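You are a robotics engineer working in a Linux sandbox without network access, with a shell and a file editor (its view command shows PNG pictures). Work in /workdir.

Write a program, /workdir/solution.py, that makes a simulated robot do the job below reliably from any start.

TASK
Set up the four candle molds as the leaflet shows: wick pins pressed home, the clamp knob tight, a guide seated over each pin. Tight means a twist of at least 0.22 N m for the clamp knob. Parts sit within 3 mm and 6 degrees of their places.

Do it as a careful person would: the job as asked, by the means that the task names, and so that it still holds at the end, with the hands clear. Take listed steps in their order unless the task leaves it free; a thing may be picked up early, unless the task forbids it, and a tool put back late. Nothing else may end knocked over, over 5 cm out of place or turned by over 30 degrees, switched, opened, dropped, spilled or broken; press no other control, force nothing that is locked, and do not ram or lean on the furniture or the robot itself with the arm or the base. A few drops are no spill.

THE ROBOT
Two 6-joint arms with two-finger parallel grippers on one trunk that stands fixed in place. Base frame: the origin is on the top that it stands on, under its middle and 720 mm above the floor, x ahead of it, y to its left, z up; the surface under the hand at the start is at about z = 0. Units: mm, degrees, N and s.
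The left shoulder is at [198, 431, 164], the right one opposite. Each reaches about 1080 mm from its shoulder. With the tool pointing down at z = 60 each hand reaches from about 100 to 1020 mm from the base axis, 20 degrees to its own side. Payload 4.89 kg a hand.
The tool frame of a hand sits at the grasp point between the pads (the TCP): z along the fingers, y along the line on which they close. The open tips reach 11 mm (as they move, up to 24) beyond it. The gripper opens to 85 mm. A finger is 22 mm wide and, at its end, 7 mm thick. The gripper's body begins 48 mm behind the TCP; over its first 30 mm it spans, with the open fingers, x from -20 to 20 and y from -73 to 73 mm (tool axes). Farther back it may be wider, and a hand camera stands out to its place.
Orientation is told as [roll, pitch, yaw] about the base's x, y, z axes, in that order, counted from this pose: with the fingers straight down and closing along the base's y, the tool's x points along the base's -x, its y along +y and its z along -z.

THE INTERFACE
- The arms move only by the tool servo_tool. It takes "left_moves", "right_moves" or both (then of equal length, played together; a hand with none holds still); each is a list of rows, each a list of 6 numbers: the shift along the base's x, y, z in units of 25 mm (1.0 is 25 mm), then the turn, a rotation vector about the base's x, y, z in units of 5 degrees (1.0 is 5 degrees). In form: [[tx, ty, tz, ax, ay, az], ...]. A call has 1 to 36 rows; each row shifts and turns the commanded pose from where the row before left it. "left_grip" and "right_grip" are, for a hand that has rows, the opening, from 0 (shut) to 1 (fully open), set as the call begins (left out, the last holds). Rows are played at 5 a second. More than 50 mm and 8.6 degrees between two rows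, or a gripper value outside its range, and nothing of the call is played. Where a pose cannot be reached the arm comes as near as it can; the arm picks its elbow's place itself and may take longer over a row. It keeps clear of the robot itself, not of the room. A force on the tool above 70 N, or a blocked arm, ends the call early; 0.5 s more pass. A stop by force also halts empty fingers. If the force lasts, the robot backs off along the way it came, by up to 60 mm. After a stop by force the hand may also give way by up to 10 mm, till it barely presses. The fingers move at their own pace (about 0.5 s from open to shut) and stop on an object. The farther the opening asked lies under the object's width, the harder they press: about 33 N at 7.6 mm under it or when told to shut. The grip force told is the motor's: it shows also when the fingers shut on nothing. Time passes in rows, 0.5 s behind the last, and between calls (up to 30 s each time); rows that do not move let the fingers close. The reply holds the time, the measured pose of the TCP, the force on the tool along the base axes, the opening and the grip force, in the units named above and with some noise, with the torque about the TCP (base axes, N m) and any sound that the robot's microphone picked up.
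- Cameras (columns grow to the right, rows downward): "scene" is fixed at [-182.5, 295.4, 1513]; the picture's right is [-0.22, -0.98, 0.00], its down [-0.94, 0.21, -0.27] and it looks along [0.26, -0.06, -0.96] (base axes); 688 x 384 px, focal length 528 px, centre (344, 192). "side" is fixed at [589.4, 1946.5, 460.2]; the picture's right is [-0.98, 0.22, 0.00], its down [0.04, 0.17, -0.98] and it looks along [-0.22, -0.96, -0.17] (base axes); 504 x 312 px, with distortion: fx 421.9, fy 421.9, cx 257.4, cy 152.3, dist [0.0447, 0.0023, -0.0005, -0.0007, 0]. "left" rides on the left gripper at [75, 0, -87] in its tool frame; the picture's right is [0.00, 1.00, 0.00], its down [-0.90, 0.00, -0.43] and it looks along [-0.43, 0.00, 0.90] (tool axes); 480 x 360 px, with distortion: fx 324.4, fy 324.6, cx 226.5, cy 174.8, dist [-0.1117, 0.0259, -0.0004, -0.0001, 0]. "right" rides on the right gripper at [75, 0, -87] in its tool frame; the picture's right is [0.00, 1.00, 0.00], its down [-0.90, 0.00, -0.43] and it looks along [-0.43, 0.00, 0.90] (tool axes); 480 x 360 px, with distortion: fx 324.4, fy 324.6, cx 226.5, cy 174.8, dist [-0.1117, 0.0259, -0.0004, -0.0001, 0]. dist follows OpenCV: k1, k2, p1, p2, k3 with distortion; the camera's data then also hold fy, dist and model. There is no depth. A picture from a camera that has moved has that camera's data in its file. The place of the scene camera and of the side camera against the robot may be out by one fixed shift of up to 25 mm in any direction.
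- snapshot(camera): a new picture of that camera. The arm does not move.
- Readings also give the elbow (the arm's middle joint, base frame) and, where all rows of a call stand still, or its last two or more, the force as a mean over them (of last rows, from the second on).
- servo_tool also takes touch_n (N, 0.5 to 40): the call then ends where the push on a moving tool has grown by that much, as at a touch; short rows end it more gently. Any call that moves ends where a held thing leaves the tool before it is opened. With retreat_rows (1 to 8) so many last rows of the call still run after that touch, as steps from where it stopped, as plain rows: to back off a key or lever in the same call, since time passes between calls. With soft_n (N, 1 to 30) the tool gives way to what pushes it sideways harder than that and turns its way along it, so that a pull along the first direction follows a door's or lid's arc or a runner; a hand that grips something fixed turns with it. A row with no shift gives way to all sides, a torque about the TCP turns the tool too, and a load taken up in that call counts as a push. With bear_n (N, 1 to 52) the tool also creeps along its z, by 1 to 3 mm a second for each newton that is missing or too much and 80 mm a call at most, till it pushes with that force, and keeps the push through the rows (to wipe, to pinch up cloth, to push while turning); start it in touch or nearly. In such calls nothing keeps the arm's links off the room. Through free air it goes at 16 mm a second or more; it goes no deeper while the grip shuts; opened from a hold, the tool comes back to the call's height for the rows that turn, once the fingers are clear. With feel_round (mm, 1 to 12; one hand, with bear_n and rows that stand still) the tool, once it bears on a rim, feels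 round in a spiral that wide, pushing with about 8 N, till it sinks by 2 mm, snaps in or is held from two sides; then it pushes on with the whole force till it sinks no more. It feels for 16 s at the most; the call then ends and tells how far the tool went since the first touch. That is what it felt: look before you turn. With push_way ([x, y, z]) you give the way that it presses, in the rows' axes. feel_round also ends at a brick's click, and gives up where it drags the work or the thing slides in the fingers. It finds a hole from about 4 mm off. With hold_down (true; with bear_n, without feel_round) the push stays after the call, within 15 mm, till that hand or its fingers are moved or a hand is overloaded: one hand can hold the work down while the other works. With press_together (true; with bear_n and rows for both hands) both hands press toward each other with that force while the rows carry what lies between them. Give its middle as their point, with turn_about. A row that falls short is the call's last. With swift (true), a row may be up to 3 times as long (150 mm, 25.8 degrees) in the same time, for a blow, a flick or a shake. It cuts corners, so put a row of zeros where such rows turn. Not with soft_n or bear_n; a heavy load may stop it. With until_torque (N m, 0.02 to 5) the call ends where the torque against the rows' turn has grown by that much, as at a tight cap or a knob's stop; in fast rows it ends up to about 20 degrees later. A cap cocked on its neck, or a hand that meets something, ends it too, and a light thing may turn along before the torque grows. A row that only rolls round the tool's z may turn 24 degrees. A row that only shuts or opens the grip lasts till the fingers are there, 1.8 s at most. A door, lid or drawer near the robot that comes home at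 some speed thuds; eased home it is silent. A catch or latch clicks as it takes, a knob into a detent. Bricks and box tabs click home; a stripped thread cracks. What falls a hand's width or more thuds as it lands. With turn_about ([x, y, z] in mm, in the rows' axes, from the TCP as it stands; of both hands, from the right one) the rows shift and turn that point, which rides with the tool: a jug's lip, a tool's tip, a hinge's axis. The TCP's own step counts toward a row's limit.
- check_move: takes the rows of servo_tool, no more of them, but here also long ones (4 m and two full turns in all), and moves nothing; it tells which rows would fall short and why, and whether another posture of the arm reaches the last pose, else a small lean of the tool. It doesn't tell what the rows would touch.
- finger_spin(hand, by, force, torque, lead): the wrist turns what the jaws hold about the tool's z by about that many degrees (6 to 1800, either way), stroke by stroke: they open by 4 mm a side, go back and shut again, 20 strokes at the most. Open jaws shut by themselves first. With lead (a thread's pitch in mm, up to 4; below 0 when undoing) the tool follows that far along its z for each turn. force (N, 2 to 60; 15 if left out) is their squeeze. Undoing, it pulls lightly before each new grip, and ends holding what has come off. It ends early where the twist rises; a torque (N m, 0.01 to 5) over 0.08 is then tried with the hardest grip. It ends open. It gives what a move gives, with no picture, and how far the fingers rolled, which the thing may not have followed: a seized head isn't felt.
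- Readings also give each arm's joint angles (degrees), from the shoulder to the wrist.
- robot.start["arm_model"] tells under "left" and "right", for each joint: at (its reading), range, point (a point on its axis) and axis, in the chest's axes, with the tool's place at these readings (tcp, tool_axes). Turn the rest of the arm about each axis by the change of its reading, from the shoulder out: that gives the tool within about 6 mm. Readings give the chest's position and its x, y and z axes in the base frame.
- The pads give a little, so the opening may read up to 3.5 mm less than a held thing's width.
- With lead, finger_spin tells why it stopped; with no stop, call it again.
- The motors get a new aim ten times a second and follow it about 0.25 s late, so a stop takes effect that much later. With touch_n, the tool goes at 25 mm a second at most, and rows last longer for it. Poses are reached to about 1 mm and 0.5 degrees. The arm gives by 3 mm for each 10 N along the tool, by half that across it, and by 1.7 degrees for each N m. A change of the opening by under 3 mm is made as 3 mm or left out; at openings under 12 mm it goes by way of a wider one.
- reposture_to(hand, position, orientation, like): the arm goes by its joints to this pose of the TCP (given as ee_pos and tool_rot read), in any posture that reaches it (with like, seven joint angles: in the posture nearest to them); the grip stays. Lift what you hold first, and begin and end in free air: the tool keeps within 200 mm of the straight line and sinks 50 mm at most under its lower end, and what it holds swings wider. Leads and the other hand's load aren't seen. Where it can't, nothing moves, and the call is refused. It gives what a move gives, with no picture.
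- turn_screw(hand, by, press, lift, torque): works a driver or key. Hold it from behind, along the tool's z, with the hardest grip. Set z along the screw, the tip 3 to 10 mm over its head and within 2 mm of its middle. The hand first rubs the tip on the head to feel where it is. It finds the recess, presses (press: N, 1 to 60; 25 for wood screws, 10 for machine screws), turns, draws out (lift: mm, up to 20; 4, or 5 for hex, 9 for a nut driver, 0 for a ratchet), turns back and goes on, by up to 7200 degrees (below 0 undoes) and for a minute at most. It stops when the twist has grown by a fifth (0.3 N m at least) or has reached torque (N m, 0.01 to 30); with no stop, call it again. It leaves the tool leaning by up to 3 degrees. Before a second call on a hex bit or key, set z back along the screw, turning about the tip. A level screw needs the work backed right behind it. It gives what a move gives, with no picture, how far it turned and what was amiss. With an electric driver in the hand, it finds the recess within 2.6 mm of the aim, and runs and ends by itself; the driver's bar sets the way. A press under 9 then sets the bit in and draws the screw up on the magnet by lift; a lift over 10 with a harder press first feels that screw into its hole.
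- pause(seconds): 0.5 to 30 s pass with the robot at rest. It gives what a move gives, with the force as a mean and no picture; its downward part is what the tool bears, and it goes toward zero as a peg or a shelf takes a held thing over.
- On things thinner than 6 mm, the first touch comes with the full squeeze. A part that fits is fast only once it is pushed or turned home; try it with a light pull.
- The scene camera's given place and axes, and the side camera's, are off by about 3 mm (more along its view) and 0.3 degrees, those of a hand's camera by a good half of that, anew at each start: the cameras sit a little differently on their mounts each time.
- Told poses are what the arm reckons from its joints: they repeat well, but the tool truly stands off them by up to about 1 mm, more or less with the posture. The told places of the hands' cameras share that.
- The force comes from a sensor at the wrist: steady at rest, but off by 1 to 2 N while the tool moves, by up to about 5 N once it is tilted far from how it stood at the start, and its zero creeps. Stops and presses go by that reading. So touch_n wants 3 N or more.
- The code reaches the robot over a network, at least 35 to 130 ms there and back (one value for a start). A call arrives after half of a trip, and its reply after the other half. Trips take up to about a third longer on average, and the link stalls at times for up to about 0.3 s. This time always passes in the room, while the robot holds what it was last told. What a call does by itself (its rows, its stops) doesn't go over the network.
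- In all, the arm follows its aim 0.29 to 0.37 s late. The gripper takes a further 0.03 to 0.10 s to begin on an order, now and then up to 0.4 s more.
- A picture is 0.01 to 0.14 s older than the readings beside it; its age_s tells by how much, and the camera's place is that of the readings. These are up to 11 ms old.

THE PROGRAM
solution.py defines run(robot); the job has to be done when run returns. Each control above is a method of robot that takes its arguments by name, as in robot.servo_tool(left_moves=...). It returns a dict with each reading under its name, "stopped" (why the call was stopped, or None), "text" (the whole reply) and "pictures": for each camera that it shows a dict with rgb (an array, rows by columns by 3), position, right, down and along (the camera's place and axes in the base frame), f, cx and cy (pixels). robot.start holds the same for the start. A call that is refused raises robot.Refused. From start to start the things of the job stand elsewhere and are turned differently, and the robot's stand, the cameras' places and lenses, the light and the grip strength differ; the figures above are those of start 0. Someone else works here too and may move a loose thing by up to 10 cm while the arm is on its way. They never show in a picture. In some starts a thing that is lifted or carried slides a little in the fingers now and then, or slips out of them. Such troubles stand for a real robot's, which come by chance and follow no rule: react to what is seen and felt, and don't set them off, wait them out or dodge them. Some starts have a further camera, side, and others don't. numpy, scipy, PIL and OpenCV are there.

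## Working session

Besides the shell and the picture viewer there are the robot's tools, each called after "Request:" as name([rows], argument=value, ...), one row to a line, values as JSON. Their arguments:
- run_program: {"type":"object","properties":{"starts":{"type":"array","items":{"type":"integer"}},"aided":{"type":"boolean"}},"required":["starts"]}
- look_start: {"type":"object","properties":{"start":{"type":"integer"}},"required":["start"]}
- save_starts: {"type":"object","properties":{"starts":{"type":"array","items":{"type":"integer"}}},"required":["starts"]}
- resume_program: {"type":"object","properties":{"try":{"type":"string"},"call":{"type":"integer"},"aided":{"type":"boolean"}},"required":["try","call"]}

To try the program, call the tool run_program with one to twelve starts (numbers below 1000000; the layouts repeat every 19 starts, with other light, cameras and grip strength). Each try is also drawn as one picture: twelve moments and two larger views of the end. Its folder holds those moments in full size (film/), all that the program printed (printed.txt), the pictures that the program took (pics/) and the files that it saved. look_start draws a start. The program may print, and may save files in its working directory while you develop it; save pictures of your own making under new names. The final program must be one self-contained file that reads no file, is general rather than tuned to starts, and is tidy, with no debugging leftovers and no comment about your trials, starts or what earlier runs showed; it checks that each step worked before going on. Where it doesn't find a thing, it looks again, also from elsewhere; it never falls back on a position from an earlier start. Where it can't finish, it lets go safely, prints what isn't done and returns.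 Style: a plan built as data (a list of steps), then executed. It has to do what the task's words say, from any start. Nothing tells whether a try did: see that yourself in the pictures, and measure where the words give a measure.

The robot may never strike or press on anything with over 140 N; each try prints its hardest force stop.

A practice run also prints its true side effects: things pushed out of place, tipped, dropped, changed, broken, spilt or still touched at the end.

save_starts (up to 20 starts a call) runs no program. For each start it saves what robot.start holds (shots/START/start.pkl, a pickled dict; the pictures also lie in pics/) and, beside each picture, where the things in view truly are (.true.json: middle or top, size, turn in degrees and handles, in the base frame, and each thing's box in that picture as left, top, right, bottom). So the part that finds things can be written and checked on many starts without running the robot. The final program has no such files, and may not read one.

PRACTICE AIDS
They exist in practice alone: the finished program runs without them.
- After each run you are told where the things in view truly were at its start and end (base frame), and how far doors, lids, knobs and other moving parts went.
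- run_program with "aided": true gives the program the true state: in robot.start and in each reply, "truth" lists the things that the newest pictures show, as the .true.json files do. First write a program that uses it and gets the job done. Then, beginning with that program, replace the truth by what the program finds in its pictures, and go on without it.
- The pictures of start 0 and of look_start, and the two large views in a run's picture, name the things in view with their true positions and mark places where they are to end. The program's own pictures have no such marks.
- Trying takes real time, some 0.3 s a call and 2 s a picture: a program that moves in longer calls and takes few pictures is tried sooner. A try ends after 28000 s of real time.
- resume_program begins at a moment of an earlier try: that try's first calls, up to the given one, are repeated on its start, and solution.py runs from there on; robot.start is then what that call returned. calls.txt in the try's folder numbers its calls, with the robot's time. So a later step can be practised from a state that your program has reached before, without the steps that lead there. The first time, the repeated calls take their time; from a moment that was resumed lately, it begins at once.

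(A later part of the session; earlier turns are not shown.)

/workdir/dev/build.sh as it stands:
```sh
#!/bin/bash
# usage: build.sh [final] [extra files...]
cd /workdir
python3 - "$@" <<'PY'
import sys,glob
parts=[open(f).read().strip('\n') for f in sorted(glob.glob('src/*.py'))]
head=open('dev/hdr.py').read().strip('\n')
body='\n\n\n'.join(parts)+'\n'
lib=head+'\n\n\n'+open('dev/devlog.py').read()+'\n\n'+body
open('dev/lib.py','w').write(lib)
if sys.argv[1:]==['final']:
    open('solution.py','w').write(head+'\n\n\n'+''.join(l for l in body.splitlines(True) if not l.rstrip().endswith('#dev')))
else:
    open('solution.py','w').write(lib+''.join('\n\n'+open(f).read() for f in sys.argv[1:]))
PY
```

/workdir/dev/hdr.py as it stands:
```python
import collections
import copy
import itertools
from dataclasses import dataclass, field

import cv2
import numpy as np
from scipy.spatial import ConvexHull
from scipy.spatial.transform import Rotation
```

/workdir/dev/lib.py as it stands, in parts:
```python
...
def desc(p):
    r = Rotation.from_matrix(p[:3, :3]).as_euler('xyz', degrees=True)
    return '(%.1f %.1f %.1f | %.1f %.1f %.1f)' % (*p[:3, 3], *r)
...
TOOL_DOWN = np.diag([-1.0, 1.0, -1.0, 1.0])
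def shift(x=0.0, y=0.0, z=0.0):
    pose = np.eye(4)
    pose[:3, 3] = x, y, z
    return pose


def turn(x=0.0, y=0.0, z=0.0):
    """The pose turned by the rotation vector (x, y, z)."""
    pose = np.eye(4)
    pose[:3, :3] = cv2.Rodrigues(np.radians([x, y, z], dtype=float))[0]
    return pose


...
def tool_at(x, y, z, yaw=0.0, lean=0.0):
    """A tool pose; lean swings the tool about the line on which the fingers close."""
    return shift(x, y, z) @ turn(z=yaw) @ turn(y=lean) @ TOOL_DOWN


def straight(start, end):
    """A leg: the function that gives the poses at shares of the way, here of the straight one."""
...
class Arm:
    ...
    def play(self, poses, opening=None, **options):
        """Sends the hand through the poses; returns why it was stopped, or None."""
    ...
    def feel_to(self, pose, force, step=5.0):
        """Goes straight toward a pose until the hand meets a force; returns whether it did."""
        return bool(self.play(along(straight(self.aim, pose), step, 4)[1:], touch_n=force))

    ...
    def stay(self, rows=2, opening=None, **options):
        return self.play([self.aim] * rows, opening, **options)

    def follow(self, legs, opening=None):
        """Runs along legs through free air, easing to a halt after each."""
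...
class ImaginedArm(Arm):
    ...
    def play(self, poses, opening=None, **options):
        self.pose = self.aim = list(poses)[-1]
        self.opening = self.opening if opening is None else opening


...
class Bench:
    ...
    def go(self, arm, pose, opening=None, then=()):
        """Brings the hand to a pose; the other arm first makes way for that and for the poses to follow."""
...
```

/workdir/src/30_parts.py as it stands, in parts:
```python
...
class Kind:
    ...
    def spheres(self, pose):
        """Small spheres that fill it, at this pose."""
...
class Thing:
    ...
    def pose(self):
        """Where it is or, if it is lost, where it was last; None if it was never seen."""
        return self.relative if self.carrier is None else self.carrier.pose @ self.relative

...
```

```bash
cd /workdir; cat > dev/t_lean.py <<'E'
def run(robot):
    bench = Bench(robot); arm = bench.arms[0]
    bench.leaflet = shift(520, 60) @ turn(y=27.7)
    for lean, yaw, op in ((72,-140,77),(66,-140,77),(60,-140,77),(45,-140,77),(45,-140,10),(-45,10,77),(-55,10,77),(-65,10,77)):
        top = tool_at(520, 590, 90, yaw, lean)
        try: bench.go(arm, top, op)
        except Trouble as e: print(lean, e); continue
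        arm.feel_to(shift(z=-90) @ top, 5, 2)
        g = arm.spheres(arm.pose, op)
        print(lean, op, 'z', arm.pose[2,3], 'model', {k: round(float((s[...,2]-s[...,3]).min()),1) for k, s in g.items() if k in ('hand','wrist')}, arm.force, arm.moment)
        arm.stay(4, bear_n=None) if 0 else None
        arm.play([shift(z=-3) @ arm.pose] * 4); print('    pressed', arm.force, arm.moment, desc(arm.pose @ TOOL_DOWN))
        arm.follow([straight(arm.aim, top)])
E
dev/build.sh dev/t_lean.py
```

```text
(no output)
```

Request:
run_program(starts=[8], aided=true)

```text
start 8: the program ran to its end; ended at 48 s after 18 calls; force stops 0; side effects: none; picture: runs/027_start8/film.png
truly, at the start (base frame, mm): mold base middle [362.0, 0.0, 62.0], turned 179.0 degrees; rubber seal middle [106.0, 160.0, 12.0], turned 137.0 degrees; mold tube middle [274.0, 140.0, 38.0], turned -97.0 degrees; pin guide middle [330.0, -295.0, 10.0], turned 137.0 degrees; rubber seal middle [180.0, 41.0, 12.0], turned 116.0 degrees; mold tube middle [398.0, 179.0, 38.0], turned -91.0 degrees; pin guide middle [312.0, -167.0, 10.0], turned -117.0 degrees; rubber seal middle [179.0, 282.0, 12.0], turned -110.0 degrees; mold tube middle [314.0, 273.0, 38.0], turned 155.0 degrees; pin guide middle [201.0, -46.0, 10.0], turned 168.0 degrees; rubber seal middle [201.0, 435.0, 12.0], turned -98.0 degrees; mold tube middle [362.0, 442.0, 38.0], turned 97.0 degrees; pin guide middle [381.0, -214.0, 10.0], turned 142.0 degrees; clamp plate middle [265.0, -448.0, 12.0], turned 23.0 degrees; wick pin middle [142.0, -126.0, 63.0], turned -73.0 degrees; wick pin middle [154.0, -164.0, 63.0], turned -73.0 degrees
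truly, at the end (base frame, mm): mold base middle [362.0, 0.0, 62.0], turned 179.0 degrees; rubber seal middle [106.0, 160.0, 12.0], turned 137.0 degrees; mold tube middle [274.0, 140.0, 38.0], turned -97.0 degrees; pin guide middle [330.0, -295.0, 10.0], turned 137.0 degrees; rubber seal middle [180.0, 41.0, 12.0], turned 116.0 degrees; mold tube middle [398.0, 179.0, 38.0], turned -91.0 degrees; pin guide middle [312.0, -167.0, 10.0], turned -117.0 degrees; rubber seal middle [179.0, 282.0, 12.0], turned -110.0 degrees; mold tube middle [314.0, 273.0, 38.0], turned 155.0 degrees; pin guide middle [201.0, -46.0, 10.0], turned 168.0 degrees; rubber seal middle [201.0, 435.0, 12.0], turned -98.0 degrees; mold tube middle [362.0, 442.0, 38.0], turned 97.0 degrees; pin guide middle [381.0, -214.0, 10.0], turned 142.0 degrees; clamp plate middle [265.0, -448.0, 12.0], turned 23.0 degrees; wick pin middle [142.0, -126.0, 63.0], turned -73.0 degrees; wick pin middle [154.0, -164.0, 63.0], turned -73.0 degrees
72 the left hand has no room where it is to go
66 the left hand has no room where it is to go
60 the left hand has no room where it is to go
45 the left hand has no room where it is to go
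45 the left hand has no room where it is to go
   stop left stopped in row 3 (left hand): the force on the tool changed by as much as was asked; the c 77.2 (519.9 590.1 17.6 | -0.0 -44.9 10.2) [-1.6  1.1  1.2] 14.9
-45 77 z 17.6 model {'wrist': 77.2, 'hand': 1.1} [-1.6  1.1  1.2] [-0.07 -0.17 -0.05]
    pressed [-1.87  0.6   8.05] [-0.13 -0.19 -0.04] (519.9 590.1 17.4 | -0.0 -45.1 10.2)
   stop left stopped in row 36 (left hand): the force on the tool changed by as much as was asked; the  77.2 (519.9 589.7 23.2 | -0.3 -54.9 10.5) [-1.3  1.6  0.5] 30.0
-55 77 z 23.2 model {'wrist': 37.8, 'hand': -11.7} [-1.3  1.6  0.5] [-0.12 -0.09 -0.11]
    pressed [0.27 1.24 7.69] [-0.19  0.05 -0.14] (518.8 589.2 21.2 | -0.1 -53.5 10.5)
   stop left stopped in row 26 (left hand): the arm was blocked (forearm on something outside); the com 77.2 (519.4 590.8 59.0 | 1.2 -64.8 8.8) [-1.4  1.3  0.3] 44.7
-65 77 z 59.0 model {'wrist': 25.5, 'hand': 1.6} [-1.4  1.3  0.3] [-0.07 -0.1  -0.11]
    pressed [-1.36  1.82  0.65] [-0.1  -0.07 -0.15] (519.4 590.8 55.7 | 1.2 -64.8 8.8)
```

```bash
cd /workdir; ls; ls src dev; wc -l src/*
```

```text
dev
pics
runs
shots
solution.py
src
start0
dev:
a.png
b.png
build.sh
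c.png
chk.py
col.py
d.png
d1.py
d2.py
devlog.py
dims1.py
dims2.py
dims3.py
e1.py
e2.py
e3.py
e4.py
e5.py
e6.py
e7.py
e8.py
f_base.png
f_guide.png
f_guide8.png
f_knob.png
f_plate.png
f_plate8.png
f_rack.png
f_seal.png
f_seal8.png
f_tube.png
f_tube8.png
fit0.py
hdr.py
k.py
kin0.py
l2.py
layouts.pkl
layouts.py
left.png
lg.sh
lib.py
lib0.py
m8.pkl
m8_left.npy
m8_right.npy
mont.py
off.py
ortho.py
ov0.png
ov1.png
ov2.png
ov3.png
overview.py
prof.py
right.png
rv.py
sd.py
sd2.py
smoke.py
st.py
sv.py
sv2.py
t1.py
t2.py
t3.py
t4.py
t5.py
t_lean.py
t_seal.py
things.py
util.py
why.py
why2.py
x0.py
x1.py

src:
00_geometry.py
10_kinematics.py
20_vision.py
30_parts.py
40_arms.py
50_finding.py
60_bench.py
65_search.py
70_handling.py
75_room.py
80_fitting.py
90_plan.py
  158 src/00_geometry.py
  115 src/10_kinematics.py
  327 src/20_vision.py
  188 src/30_parts.py
  219 src/40_arms.py
  113 src/50_finding.py
  142 src/60_bench.py
  144 src/65_search.py
  248 src/70_handling.py
   55 src/75_room.py
  114 src/80_fitting.py
   62 src/90_plan.py
 1885 total
```

```bash
cd /workdir; cat src/00_geometry.py src/10_kinematics.py src/20_vision.py
```

```text
# ---------------------------------------------------------------------------
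# Geometry. Poses are 4 x 4 matrices in mm; angles are in degrees.
# ---------------------------------------------------------------------------

UP = np.array([0.0, 0.0, 1.0])
TOOL_DOWN = np.diag([-1.0, 1.0, -1.0, 1.0])


def shift(x=0.0, y=0.0, z=0.0):
    pose = np.eye(4)
    pose[:3, 3] = x, y, z
    return pose


def turn(x=0.0, y=0.0, z=0.0):
    """The pose turned by the rotation vector (x, y, z)."""
    pose = np.eye(4)
    pose[:3, :3] = cv2.Rodrigues(np.radians([x, y, z], dtype=float))[0]
    return pose


def inverse(pose):
    return np.linalg.inv(pose)


def apply(pose, points):
    return np.asarray(points, float) @ pose[:3, :3].T + pose[:3, 3]


def place_of(pose):
    return pose[..., :3, 3]


def yaw_of(pose):
    return np.degrees(np.arctan2(pose[1, 0], pose[0, 0]))


def tilt_of(pose):
    return np.degrees(np.arccos(np.clip(pose[2, 2], -1.0, 1.0)))


def rotation_between(start, end):
    """The rotation vector, in base axes, that leads from one pose to another."""
    return Rotation.from_matrix(end[:3, :3] @ start[:3, :3].T).as_rotvec(degrees=True)


def wrap(angle, period=360.0):
    return (angle + period / 2) % period - period / 2


def length(vector):
    return np.linalg.norm(vector, axis=-1)


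def apart(first, second):
    """The level distance between two poses."""
    return float(length((place_of(first) - place_of(second))[:2]))


def aligned(pose, like, period):
    """The pose turned about its z by the multiple of a period, or by any angle if that is 0, that is most like another."""
    off = inverse(pose) @ like
    angle = np.degrees(np.arctan2(off[1, 0] - off[0, 1], off[0, 0] + off[1, 1]))
    return pose @ turn(z=angle - wrap(angle, period) if period else angle)


def tool_at(x, y, z, yaw=0.0, lean=0.0):
    """A tool pose; lean swings the tool about the line on which the fingers close."""
    return shift(x, y, z) @ turn(z=yaw) @ turn(y=lean) @ TOOL_DOWN


def straight(start, end):
    """A leg: the function that gives the poses at shares of the way, here of the straight one."""
    offset, rotation = place_of(end) - place_of(start), rotation_between(start, end)

    def leg(shares):
        poses = np.tile(np.eye(4), (len(shares), 1, 1))
        poses[:, :3, :3] = Rotation.from_rotvec(np.outer(shares, rotation), degrees=True).as_matrix() @ start[:3, :3]
        poses[:, :3, 3] = place_of(start) + np.outer(shares, offset)
        return poses
    return leg


def along(leg, step, swing, eased=False):
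    """Poses on a leg, both ends included, no more than step and swing apart."""
    probe = leg(np.linspace(0.0, 1.0, 13))
    cosines = (np.einsum("nij,nij->n", probe[1:, :3, :3], probe[:-1, :3, :3]) - 1) / 2
    effort = 12 * max(length(np.diff(place_of(probe), axis=0)).max() / step,
                      np.degrees(np.arccos(np.clip(cosines.min(), -1, 1))) / swing)
    shares = np.linspace(0.0, 1.0, max(1, int(np.ceil(effort * (1.5 if eased else 1.0)))) + 1)
    return leg(shares * shares * (3 - 2 * shares) if eased else shares)


def circle(radius, z, x=0.0, y=0.0, corners=40):
    angle = np.arange(corners) * 2 * np.pi / corners
    return np.c_[x + radius * np.cos(angle), y + radius * np.sin(angle), np.full(corners, float(z))]


def drum(radius, low, high, top_radius=None, x=0.0, y=0.0):
    return np.r_[circle(radius, low, x, y), circle(top_radius or radius, high, x, y)]


def brick(xs, ys, zs):
    return np.array([(x, y, z) for z in zs for x in xs for y in ys], float)


def beads(start, end, radius, count):
    """A row of spheres (x, y, z, radius)."""
    return np.c_[np.linspace(start, end, count), np.full(count, float(radius))]


@dataclass
class Block:
    """An obstacle: a box around its pose's origin, widened in its own x and y by a radius."""
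    pose: np.ndarray
    half: tuple
    radius: float = 0.0

    @property
    def corners(self):
        return apply(self.pose, brick((-1, 1), (-1, 1), (-1, 1)) * np.add(self.half, (self.radius, self.radius, 0)))


def block(pose, xs, ys, zs, radius=0.0):
    spans = np.array([xs, ys, zs], float)
    return Block(pose @ shift(*spans.mean(1)), tuple((spans[:, 1] - spans[:, 0]) / 2), radius)


def post(pose, radius, low, high):
    return block(pose, (0, 0), (0, 0), (low, high), radius)


def gap_to_blocks(spheres, blocks, horizon=60.0):
    """The least distance between spheres (..., 4) and blocks, up to the horizon."""
    spheres = spheres.reshape(-1, 4)
    least = horizon
    for item in blocks:
        extent = np.abs(item.pose[:3, :3]) @ (np.array(item.half) + [item.radius, item.radius, 0.0])
        near = spheres[spheres[:, 2] - spheres[:, 3] < item.pose[2, 3] + extent[2] + least]
        near = near[(np.abs(near[:, :2] - item.pose[:2, 3]) - near[:, 3:] < extent[:2] + least).all(1)]
        if len(near):
            out = np.abs((near[:, :3] - item.pose[:3, 3]) @ item.pose[:3, :3]) - item.half
            side = length(np.maximum(out[:, :2], 0)) + np.minimum(out[:, :2].max(1), 0) - item.radius
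            both = np.c_[side, out[:, 2]]
            gaps = length(np.maximum(both, 0)) + np.minimum(both.max(1), 0) - near[:, 3]
            least = min(least, gaps.min())
            if least < 0:
                break
    return least


def gap_between(first, second):
    """The least distance between two sets of spheres (poses, n, 4), pose by pose."""
    ones, others = first[..., :3], second[..., :3]
    squares = (ones ** 2).sum(-1)[:, :, None] + (others ** 2).sum(-1)[:, None] - 2 * ones @ others.swapaxes(1, 2)
    return ((np.sqrt(np.abs(squares)) - second[:, None, :, 3]).min(2) - first[..., 3]).min()


# ---------------------------------------------------------------------------
# The arms. A posture is (heading, reach, height, pitch, roll, twist): the
# first joint, the wrist's place in the arm's plane, the tool's lean within
# and out of that plane, and the last joint. The left arm mirrors the right.
# ---------------------------------------------------------------------------

UPPER_ARM, FOREARM, WRIST_ASIDE, WRIST_AHEAD, WRIST_TO_TCP = 425.0, 392.0, 134.0, 100.0, 242.0
JOINT_RANGES = np.array([(-165, -90, 20, -60, -62, -171), (165, 107, 161, 265, 62, 171)])
FULL_OPENING = 85.0


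def tip_depth(opening):
    """How far the finger tips reach beyond the TCP at this opening."""
    return float(np.sqrt(57.0 ** 2 - (opening / 2 - 5.0) ** 2)) - 32.5


def hand_spheres(opening):
    """Spheres in the tool frame that cover the fingers, the gripper's body and its camera."""
    tip, inner = tip_depth(opening), opening / 2
    rows = [beads((0, 0, -128), (0, 0, -100), 41, 2), beads((0, -24, -70), (0, 24, -70), 25, 3),
            beads((82, 0, -103), (82, 0, -103), 27, 1), beads((45, 0, -128), (62, 0, -118), 15, 2)]
    for side in (-1, 1):
        for out, back, radius, count in ((3.5, 3.5, 4, 4), (5, 12, 5, 3), (7, 22, 7.5, 2), (9, 34, 9, 2),
                                         (11, 46, 12, 2), (22, 52, 10, 2)):
            edge = (11 if back < 40 else 17) - radius + 0.5
            y = side * (inner + out)
            rows.append(beads((-edge, y, tip - back), (edge, y, tip - back), radius, count))
        knuckle = side * (44 + 0.18 * opening)
        rows.append(beads((-7, knuckle, -62), (7, knuckle, -62), 16, 2))
        rows.append(beads((-5, knuckle * 0.9, -84), (5, knuckle * 0.9, -84), 17, 2))
    return np.vstack(rows)


def carried(poses, spheres):
    """Spheres given in the tool frame, at each of the tool poses."""
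    centres = np.einsum("nij,kj->nki", poses[:, :3, :3], spheres[:, :3]) + poses[:, None, :3, 3]
    return np.concatenate([centres, np.broadcast_to(spheres[:, 3:], centres.shape[:2] + (1,))], 2)


class Kinematics:
    def __init__(self, shoulder):
        self.shoulder = np.array(shoulder, float)
        self.mirror = np.array([1.0, -np.sign(shoulder[1]), 1.0])

    def postures(self, poses):
        """The postures for tool poses; NaN where the wrist is too near the first axis."""
        poses = np.reshape(poses, (-1, 4, 4))
        tool_x, tool_z = poses[:, :3, 0] * self.mirror, poses[:, :3, 2] * self.mirror
        wrist = (place_of(poses) - self.shoulder) * self.mirror - WRIST_TO_TCP * tool_z
        square = (wrist[:, :2] ** 2).sum(1) - WRIST_ASIDE ** 2
        reach = np.sqrt(np.where(square > 0, square, np.nan))
        heading = np.arctan2(wrist[:, 1], wrist[:, 0]) - np.arctan2(WRIST_ASIDE, reach)
        ahead, aside = self._plane(heading)
        link = np.cross(tool_z, aside)
        link /= length(link)[:, None]
        pitch = np.arctan2(-link[:, 2], (link * ahead).sum(1))
        roll = -np.arcsin(np.clip((tool_z * aside).sum(1), -1, 1))
        twist = np.arctan2((tool_x * np.cross(link, tool_z)).sum(1), -(tool_x * link).sum(1))
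        return np.c_[wrap(np.degrees(heading)), reach, wrist[:, 2], np.degrees(np.c_[pitch, roll, twist])]

    @staticmethod
    def _plane(heading):
        cos, sin = np.cos(heading), np.sin(heading)
        return np.c_[cos, sin, 0 * cos], np.c_[-sin, cos, 0 * cos]

    def _frames(self, postures):
        heading, pitch, roll, twist = np.radians(postures[:, [0, 3, 4, 5]]).T[:, :, None]
        ahead, aside = self._plane(heading[:, 0])
        link = np.cos(pitch) * ahead - np.sin(pitch) * UP
        tool_z = -np.cos(roll) * (np.sin(pitch) * ahead + np.cos(pitch) * UP) - np.sin(roll) * aside
        tool_x = -np.cos(twist) * link + np.sin(twist) * np.cross(link, tool_z)
        wrist = postures[:, 1:2] * ahead + postures[:, 2:3] * UP + WRIST_ASIDE * aside
        return ahead, aside, link, tool_x, tool_z, wrist

    def poses(self, postures):
        _, _, _, tool_x, tool_z, wrist = self._frames(np.reshape(postures, (-1, 6)))
        poses = np.tile(np.eye(4), (len(wrist), 1, 1))
        poses[:, :3, 0], poses[:, :3, 2] = tool_x * self.mirror, tool_z * self.mirror
        poses[:, :3, 1] = np.cross(poses[:, :3, 2], poses[:, :3, 0])
        poses[:, :3, 3] = (wrist + WRIST_TO_TCP * tool_z) * self.mirror + self.shoulder
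        return poses

    def links(self, postures, checked=True):
        """Spheres (postures, n, 4) on the column, upper arm, forearm and wrist; None beyond the joints."""
        postures = np.reshape(postures, (-1, 6))
        if not np.isfinite(postures).all():
            return None
        ahead, aside, link, _, tool_z, wrist = self._frames(postures)
        end = wrist - WRIST_AHEAD * link - WRIST_ASIDE * aside
        out, high = (end * ahead).sum(1), end[:, 2]
        bend = np.arccos(np.clip((out ** 2 + high ** 2 - UPPER_ARM ** 2 - FOREARM ** 2)
                                 / (2 * UPPER_ARM * FOREARM), -1, 1))
        lift = np.arctan2(out, high) - np.arctan2(FOREARM * np.sin(bend), UPPER_ARM + FOREARM * np.cos(bend))
        joints = np.c_[postures[:, 0], np.degrees(np.c_[lift, bend, lift + bend]), postures[:, 4:]]
        joints[:, 3] -= postures[:, 3]
        if checked and ((joints < JOINT_RANGES[0]) | (joints > JOINT_RANGES[1])).any():
            return None
        elbow = UPPER_ARM * (np.sin(lift)[:, None] * ahead + np.cos(lift)[:, None] * UP)
        zero = 0 * elbow

        def rod(start, stop, radius, count):
            centres = np.linspace(start, stop, count, axis=1) * self.mirror + self.shoulder
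            return np.concatenate([centres, np.full(centres.shape[:2] + (1,), float(radius))], 2)

        return {
            "column": rod(zero - 130 * UP, zero + 15 * UP, 62, 5),
            "upper arm": np.concatenate([rod(75 * aside, 156 * aside, 62, 3),
                                         rod(138 * aside, elbow + 138 * aside, 51, 11)[:, 1:-1],
                                         rod(elbow + 15 * aside, elbow + 145 * aside, 62, 4)], 1),
            "forearm": rod(elbow + 7 * aside, end + 7 * aside, 42, 11)[:, 1:],
            "wrist": np.concatenate([rod(end - 15 * aside, end + 100 * aside, 42, 4),
                                     rod(wrist - 115 * link, wrist - 35 * link, 42, 3),
                                     rod(wrist - 15 * tool_z, wrist + 75 * tool_z, 42, 3)], 1)}


# ---------------------------------------------------------------------------
# Pictures, and fitting a shape's edges to them.
# ---------------------------------------------------------------------------

# Weights on a picture's colours, once these are divided by the table's colour.
CHANNELS = {"dark": (-1 / 3, -1 / 3, -1 / 3), "light": (1 / 3, 1 / 3, 1 / 3), "either": (1 / 3, 1 / 3, 1 / 3),
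            "red": (1, -1, 0), "yellow": (0.5, 0.5, -1), "green": (-1, 1, 0), "wood": (1, 0, -1),
            "slate": (-2.3, -0.3, 2), "paper": (0, 0, 1), "shaded": (1 / 9, 1 / 9, 1 / 9)}
TABLE_TINT = np.array([0.05, -0.205])


def ramp(values, start, end):
    return np.clip((values - start) / (end - start), 0.0, 1.0)


def coolness(red, blue, light):
    """How much bluer than the table a pixel is, beyond what glare makes it."""
    return blue - red - 0.1 * ramp(light, 1.0, 1.3)


# How much a pixel looks like a material, from its red and blue tints and its brightness.
MATERIALS = {
    "table": lambda red, blue, light: (ramp(np.hypot(red, blue), 0.2, 0.14) * ramp(light, 0.3, 0.45)
                                       * ramp(coolness(red, blue, light), 0.07, 0.02)),
    "red": lambda red, blue, light: ramp(red, 0.42, 0.62),
    "yellow": lambda red, blue, light: ramp(blue + 1.5 * red, -0.14, -0.28) * ramp(red, -0.2, -0.1),
    "green": lambda red, blue, light: ramp(red, -0.22, -0.38) * ramp(blue, 0.05, -0.05),
    "slate": lambda red, blue, light: ramp(blue - red, 0.2, 0.32) * ramp(blue, 0.05, 0.12),
    "black": lambda red, blue, light: ramp(light, 0.52, 0.38) * ramp(abs(red), 0.4, 0.3),
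    "wood": lambda red, blue, light: ramp(red - blue, 0.22, 0.36) * ramp(abs(blue + 1.5 * red - 0.2), 0.45, 0.3),
    "metal": lambda red, blue, light: (ramp(coolness(red, blue, light), 0.02, 0.07)
                                       * ramp(blue - red, 0.34, 0.24) * ramp(light, 0.3, 0.45)),
    "hollow": lambda red, blue, light: ramp(light, 0.8, 0.5) * ramp(abs(blue - red), 0.36, 0.24),
    "paper": lambda red, blue, light: ramp(blue - red, 0.035, 0.08) * ramp(light, 0.55, 0.7)}


def camera_pose(picture):
    left, _, right = np.linalg.svd(np.array([picture["right"], picture["down"], picture["along"]], float).T)
    pose = shift(*picture["position"])
    pose[:3, :3] = left @ right
    return pose


def tints_of(colours):
    """The logarithms of red and blue against green, which shade leaves alone."""
    return np.log((colours[..., ::2] + 0.02) / (colours[..., 1:2] + 0.02))


def table_tint(picture):
    """The commonest bright beige of a picture, which is the table under this camera's cast."""
    colours = cv2.blur(picture["rgb"].astype(np.float32) / 170, (5, 5))[::3, ::3].reshape(-1, 3)
    tints = tints_of(colours[colours.mean(1) > 0.5])
    tint = TABLE_TINT
    for width in (0.16, 0.1, 0.06, 0.04):
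        near = tints[length(tints - tint) < width]
        tint = np.median(near, 0) if len(near) > 50 else tint
    return tint


class View:
    """A picture with its camera, its colours taken against the table's."""

    def __init__(self, picture, tint, mount=np.eye(4)):
        self.pose = camera_pose(picture) @ mount
        self.focal = np.array([picture["f"], picture.get("fy", picture["f"])], float)
        self.centre = np.array([picture["cx"], picture["cy"]], float)
        self.distortion = np.array(picture.get("dist", np.zeros(5)), float)
        colours = picture["rgb"].astype(np.float32) / (170 * np.exp([tint[0], 0, tint[1]])).astype(np.float32)
        coarse = cv2.blur(colours, (3, 3))[::3, ::3]
        table = coarse.mean(2)[(length(tints_of(coarse)) < 0.06) & (coarse.mean(2) > 0.45)]
        self.colours = colours / np.float32(np.percentile(table, 60) if len(table) > 200 else 1.0)
        self.size = np.array(colours.shape[1::-1])
        self.blind = np.zeros(colours.shape[:2], np.uint8)
        self.materials = {}

    @property
    def eye(self):
        return place_of(self.pose)

    def channel(self, name):
        return self.colours @ np.array(CHANNELS[name], np.float32)

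    def material(self, name):
        if name not in self.materials:
            colours = cv2.GaussianBlur(self.colours, (0, 0), 0.7)
            self.materials[name] = MATERIALS[name](*np.moveaxis(tints_of(colours), 2, 0), colours.mean(2))
        return self.materials[name]

    def local(self, points):
        return (np.asarray(points, float) - self.eye) @ self.pose[:3, :3]

    def lens(self, local):
        """Pixels of points in the camera's frame; what is far outside the field stays outside."""
        flat = local[..., :2] / np.maximum(local[..., 2:], 1e-3)
        flat = flat / np.maximum(length(flat)[..., None] / 3.0, 1.0)
        x, y = flat[..., 0], flat[..., 1]
        k1, k2, p1, p2, k3 = self.distortion
        r = np.minimum(x * x + y * y, 2.0)
        gain = 1 + r * (k1 + r * (k2 + r * k3))
        return np.stack([x * gain + 2 * p1 * x * y + p2 * (r + 2 * x * x),
                         y * gain + p1 * (r + 2 * y * y) + 2 * p2 * x * y], -1) * self.focal + self.centre

    def pixels(self, points):
        return self.lens(self.local(points))

    def on_level(self, pixels, z):
        """Where the rays of pixels meet the height z; NaN for those that don't."""
        matrix = np.array([[self.focal[0], 0, self.centre[0]], [0, self.focal[1], self.centre[1]], [0, 0, 1]])
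        flat = cv2.undistortPoints(np.reshape(pixels, (-1, 1, 2)).astype(float), matrix, self.distortion)[:, 0]
        rays = np.c_[flat, np.ones(len(flat))] @ self.pose[:3, :3].T
        return self.eye + rays * ((z - self.eye[2]) / np.where(rays[:, 2] < -0.05, rays[:, 2], np.nan))[:, None]

    def shows(self, pixels, border=3):
        inside = ((pixels >= border) & (pixels < self.size - 1 - border)).all(-1)
        columns, rows = np.moveaxis(np.clip(pixels, 0, self.size - 1).round().astype(int), -1, 0)
        return inside & (self.blind[rows, columns] == 0)

    def read(self, image, pixels):
        """An image's values at pixels (rows, columns, 2), between its own."""
        return cv2.remap(image, pixels.astype(np.float32), None, cv2.INTER_CUBIC, borderMode=cv2.BORDER_REPLICATE)

    def silhouette(self, bodies, grow=0):
        """The mask of convex bodies, each given by its corners in the base frame."""
        mask = np.zeros_like(self.blind)
        for corners in bodies:
            local = self.local(corners)
            local = local[local[:, 2] > 10]
            if len(local) >= 3:
                flat = np.c_[local[:, :2] / local[:, 2:], np.ones(len(local))]
                hull = flat[cv2.convexHull(flat[:, :2].astype(np.float32), returnPoints=False)[:, 0]]
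                outline = np.linspace(hull, np.roll(hull, -1, 0), 6, endpoint=False, axis=1).reshape(-1, 3)
                cv2.fillPoly(mask, [np.round(self.lens(outline) * 8).astype(np.int32)], 1, shift=3)
        return cv2.dilate(mask, np.ones((2 * grow + 1,) * 2, np.uint8)) if grow else mask

    def without(self, mask):
        """The same picture with more of it left out."""
        view = copy.copy(self)
        view.blind = self.blind | mask
        return view


class Solid:
    """A convex body; its outline stands out in the channel, or it only hides things."""

    def __init__(self, corners, channel=None):
        self.corners, self.channel = np.asarray(corners, float), channel
        self.planes = np.unique(ConvexHull(self.corners).equations.round(5), axis=0)

    def entered(self, eye, points, inset):
        """How far along the rays from the eye to the points the body begins; inf where they miss it."""
        room = -(self.planes[:, :3] @ eye + self.planes[:, 3] + inset)
        slope = (points - eye) @ self.planes[:, :3].T
        share = room / np.where(np.abs(slope) < 1e-9, 1e-9, slope)
        first = np.where(slope < 0, share, -np.inf).max(1)
        return np.where(first < np.where(slope >= 0, share, np.inf).min(1), first, np.inf)


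@dataclass
class Rim:
    """A level circle whose inside stands out in a channel, or only where it is seen through the bore's other end."""
    radius: float
    centre: tuple
    channel: str
    other_end: float = None

    @property
    def corners(self):
        return circle(self.radius, self.centre[2], *self.centre[:2])

    def in_sight(self, eye, points):
        if self.other_end is None:
            return np.ones(len(points), bool)
        crossing = eye + (points - eye) * (self.other_end - eye[2]) / (self.centre[2] - eye[2])
        return length(crossing[:, :2] - self.centre[:2]) < self.radius


def bore(radius, x, y, low, high, channel):
    return [Rim(radius, (x, y, low), channel, high), Rim(radius, (x, y, high), channel, low)]


@dataclass
class Shape:
    solids: list
    rims: list = field(default_factory=list)

    def __add__(self, other):
        return Shape(self.solids + other.solids, self.rims + other.rims)

    def moved(self, pose):
        """The shape at a pose; for its rims' sake, that has to be an upright one."""
        rise = pose[2, 3]
        return Shape([Solid(apply(pose, solid.corners), solid.channel) for solid in self.solids],
                     [Rim(rim.radius, apply(pose, rim.centre), rim.channel, rim.other_end and rim.other_end + rise)
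                      for rim in self.rims])

    def hiding(self):
        """The shape without edges of its own."""
        return Shape([Solid(solid.corners) for solid in self.solids])

    def bodies(self, pose):
        return [apply(pose, solid.corners) for solid in self.solids]

    def mask(self, pose, view, grow=3):
        """What it hides of a picture."""
        mask = view.silhouette(self.bodies(pose), grow)
        bores = [rim for rim in self.rims if rim.other_end is not None]
        for ends in zip(bores[::2], bores[1::2]):
            through = np.minimum(*(view.silhouette([apply(pose, rim.corners)]) for rim in ends))
            mask &= 1 - cv2.erode(through, np.ones((2 * grow + 1,) * 2, np.uint8))
        return mask

    def edges(self, pose, view, spacing=3.0):
        """For each outline and rim: points on its visible stretches, their tangents (own frame), its channel."""
        eye = apply(inverse(pose), view.eye)
        for owner in [solid for solid in self.solids if solid.channel] + self.rims:
            corners, is_rim = owner.corners, isinstance(owner, Rim)
            local = view.local(apply(pose, corners))
            if local[:, 2].min() < 15:
                continue
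            flat = (local[:, :2] / local[:, 2:] * view.focal).astype(np.float32)
            order = np.arange(len(flat)) if is_rim else cv2.convexHull(flat, returnPoints=False)[:, 0]
            if cv2.contourArea(flat[order], oriented=True) < 0:
                order = order[::-1]
            following = np.roll(order, -1)
            spans = length(flat[following] - flat[order]).astype(float)
            ends = np.cumsum(spans)
            marks = np.arange(spacing / 2, ends[-1], max(spacing, ends[-1] / 400))
            side = np.searchsorted(ends, marks)
            tangents = (corners[following] - corners[order])[side]
            points = corners[following][side] - tangents * ((ends[side] - marks) / spans[side])[:, None]
            keep = owner.in_sight(eye, points) if is_rim else np.ones(len(points), bool)
            for solid in self.solids:
                if not is_rim and solid is not owner and solid.channel == owner.channel:
                    keep &= solid.entered(eye, points, -0.3) == np.inf
                elif solid is not owner and not (is_rim and owner.other_end is not None and solid.channel):
                    keep &= solid.entered(eye, points, 0.3) >= 0.999
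            if keep.any():
                yield points[keep], tangents[keep], owner.channel


@dataclass
class Fit:
    pose: np.ndarray
    match: float            # the share of the visible edges that lie on the picture's edges
    seen: float             # the share of the edges that the pictures could show
    mount: np.ndarray       # the correction of the camera's place, where that was fitted too

    def good(self, match=0.6, seen=0.3):
        return self.match >= match and self.seen >= seen


def nearest_edges(shape, pose, view, reach):
    """Pairs the shape's edge points with the picture's edges within so many pixels across them."""
    found, total = [], 0
    steps = np.arange(-reach - 1.5, reach + 1.6, 0.5)
    for points, tangents, channel in shape.edges(pose, view):
        total += len(points)
        pixels = view.pixels(apply(pose, points))
        keep = view.shows(pixels)
        if not keep.any():
            continue
        points, pixels = points[keep], pixels[keep]
        along = view.pixels(apply(pose, points + 1e-3 * tangents[keep])) - pixels
        along /= length(along)[:, None] + 1e-12
        outward = np.c_[along[:, 1], -along[:, 0]]
        image = view.channel(channel)
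        across = pixels[:, None] + steps[:, None] * outward[:, None]
        profile = sum(view.read(image, across + aside * along[:, None]) for aside in (-1, 0, 1)) / 3
        drop = profile[:, :-2] - profile[:, 2:]
        drop = (drop[:, :-2] + 2 * drop[:, 1:-1] + drop[:, 2:]) / 4
        drop = np.abs(drop) if channel in ("either", "shaded") else drop
        peaks = (drop[:, 1:-1] >= drop[:, :-2]) & (drop[:, 1:-1] >= drop[:, 2:])
        merit = peaks * drop[:, 1:-1] * np.exp(-0.5 * (steps[3:-3] / reach) ** 2)
        best, rows = merit.argmax(1) + 1, np.arange(len(points))
        before, peak, after = drop[rows, best - 1], drop[rows, best], drop[rows, best + 1]
        offset = steps[best + 2] + 0.25 * (before - after) / np.minimum(before - 2 * peak + after, -1e-6)
        weight = np.where(merit.max(1) > 0, np.clip((peak - 0.008) / 0.04, 0, 1), 0)
        found.append((points, pixels + outward * np.clip(offset, -reach, reach)[:, None], outward, weight))
    if not found:
        return np.zeros((0, 3)), np.zeros((0, 2)), np.zeros((0, 2)), np.zeros(0), total
    return (*map(np.concatenate, zip(*found)), total)


def fit_shape(shape, guess, views, slack, reaches=(8, 4, 2, 2), pivot=None, mount_slack=(0,) * 6):
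    """Moves a shape till its edges lie on those of the pictures.

    slack says how far it may shift along and turn about the axes of pivot (by default the base's axes at
    the shape's origin); mount_slack the same for the camera on its mount.
    """
    pivot = shift(*place_of(guess)) if pivot is None else pivot
    relative = inverse(pivot) @ guess
    spread = np.array([*slack, *mount_slack, 0.3], float)
    free = np.nonzero(spread)[0]
    values = np.zeros(13)

    def state(values):
        return (pivot @ shift(*values[:3]) @ turn(*values[3:6]) @ relative,
                shift(*values[6:9]) @ turn(*values[9:12]))

    def misses(values, pairs):
        pose, mount = state(values)
        return np.concatenate([
            ((view.lens(apply(inverse(view.pose @ mount) @ pose, points)) - edges) * outward).sum(1) + values[12]
            for view, (points, edges, outward, _, _) in zip(views, pairs)])

    for reach in reaches:
        pose, mount = state(values)
        remounted = [copy.copy(view) for view in views]
        for view in remounted:
            view.pose = view.pose @ mount
        pairs = [nearest_edges(shape, pose, view, reach) for view in remounted]
        strength = np.concatenate([pair[3] for pair in pairs])
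        if strength.sum() < 5:
            return Fit(pose, 0.0, len(strength) / max(1, sum(pair[4] for pair in pairs)), mount)
        miss = misses(values, pairs)
        slopes = np.stack([(misses(values + 0.01 * np.eye(13)[i], pairs) - miss) / 0.01 for i in free], 1)
        step = np.zeros(len(free))
        for width in (1.0, 0.5, 0.3, 0.25, 0.25):
            weight = strength / (1 + ((miss + slopes @ step) / (reach * width)) ** 2)
            normal = slopes.T @ (slopes * weight[:, None]) + np.diag(spread[free] ** -2.0)
            step = -np.linalg.solve(normal, slopes.T @ (weight * miss) + values[free] / spread[free] ** 2)
        values[free] += step
    hits = (np.abs(misses(values, pairs)) < 1.0) & (strength > 0.15)
    pose, mount = state(values)
    return Fit(pose, float(hits.mean()), len(hits) / sum(pair[4] for pair in pairs), mount)
```

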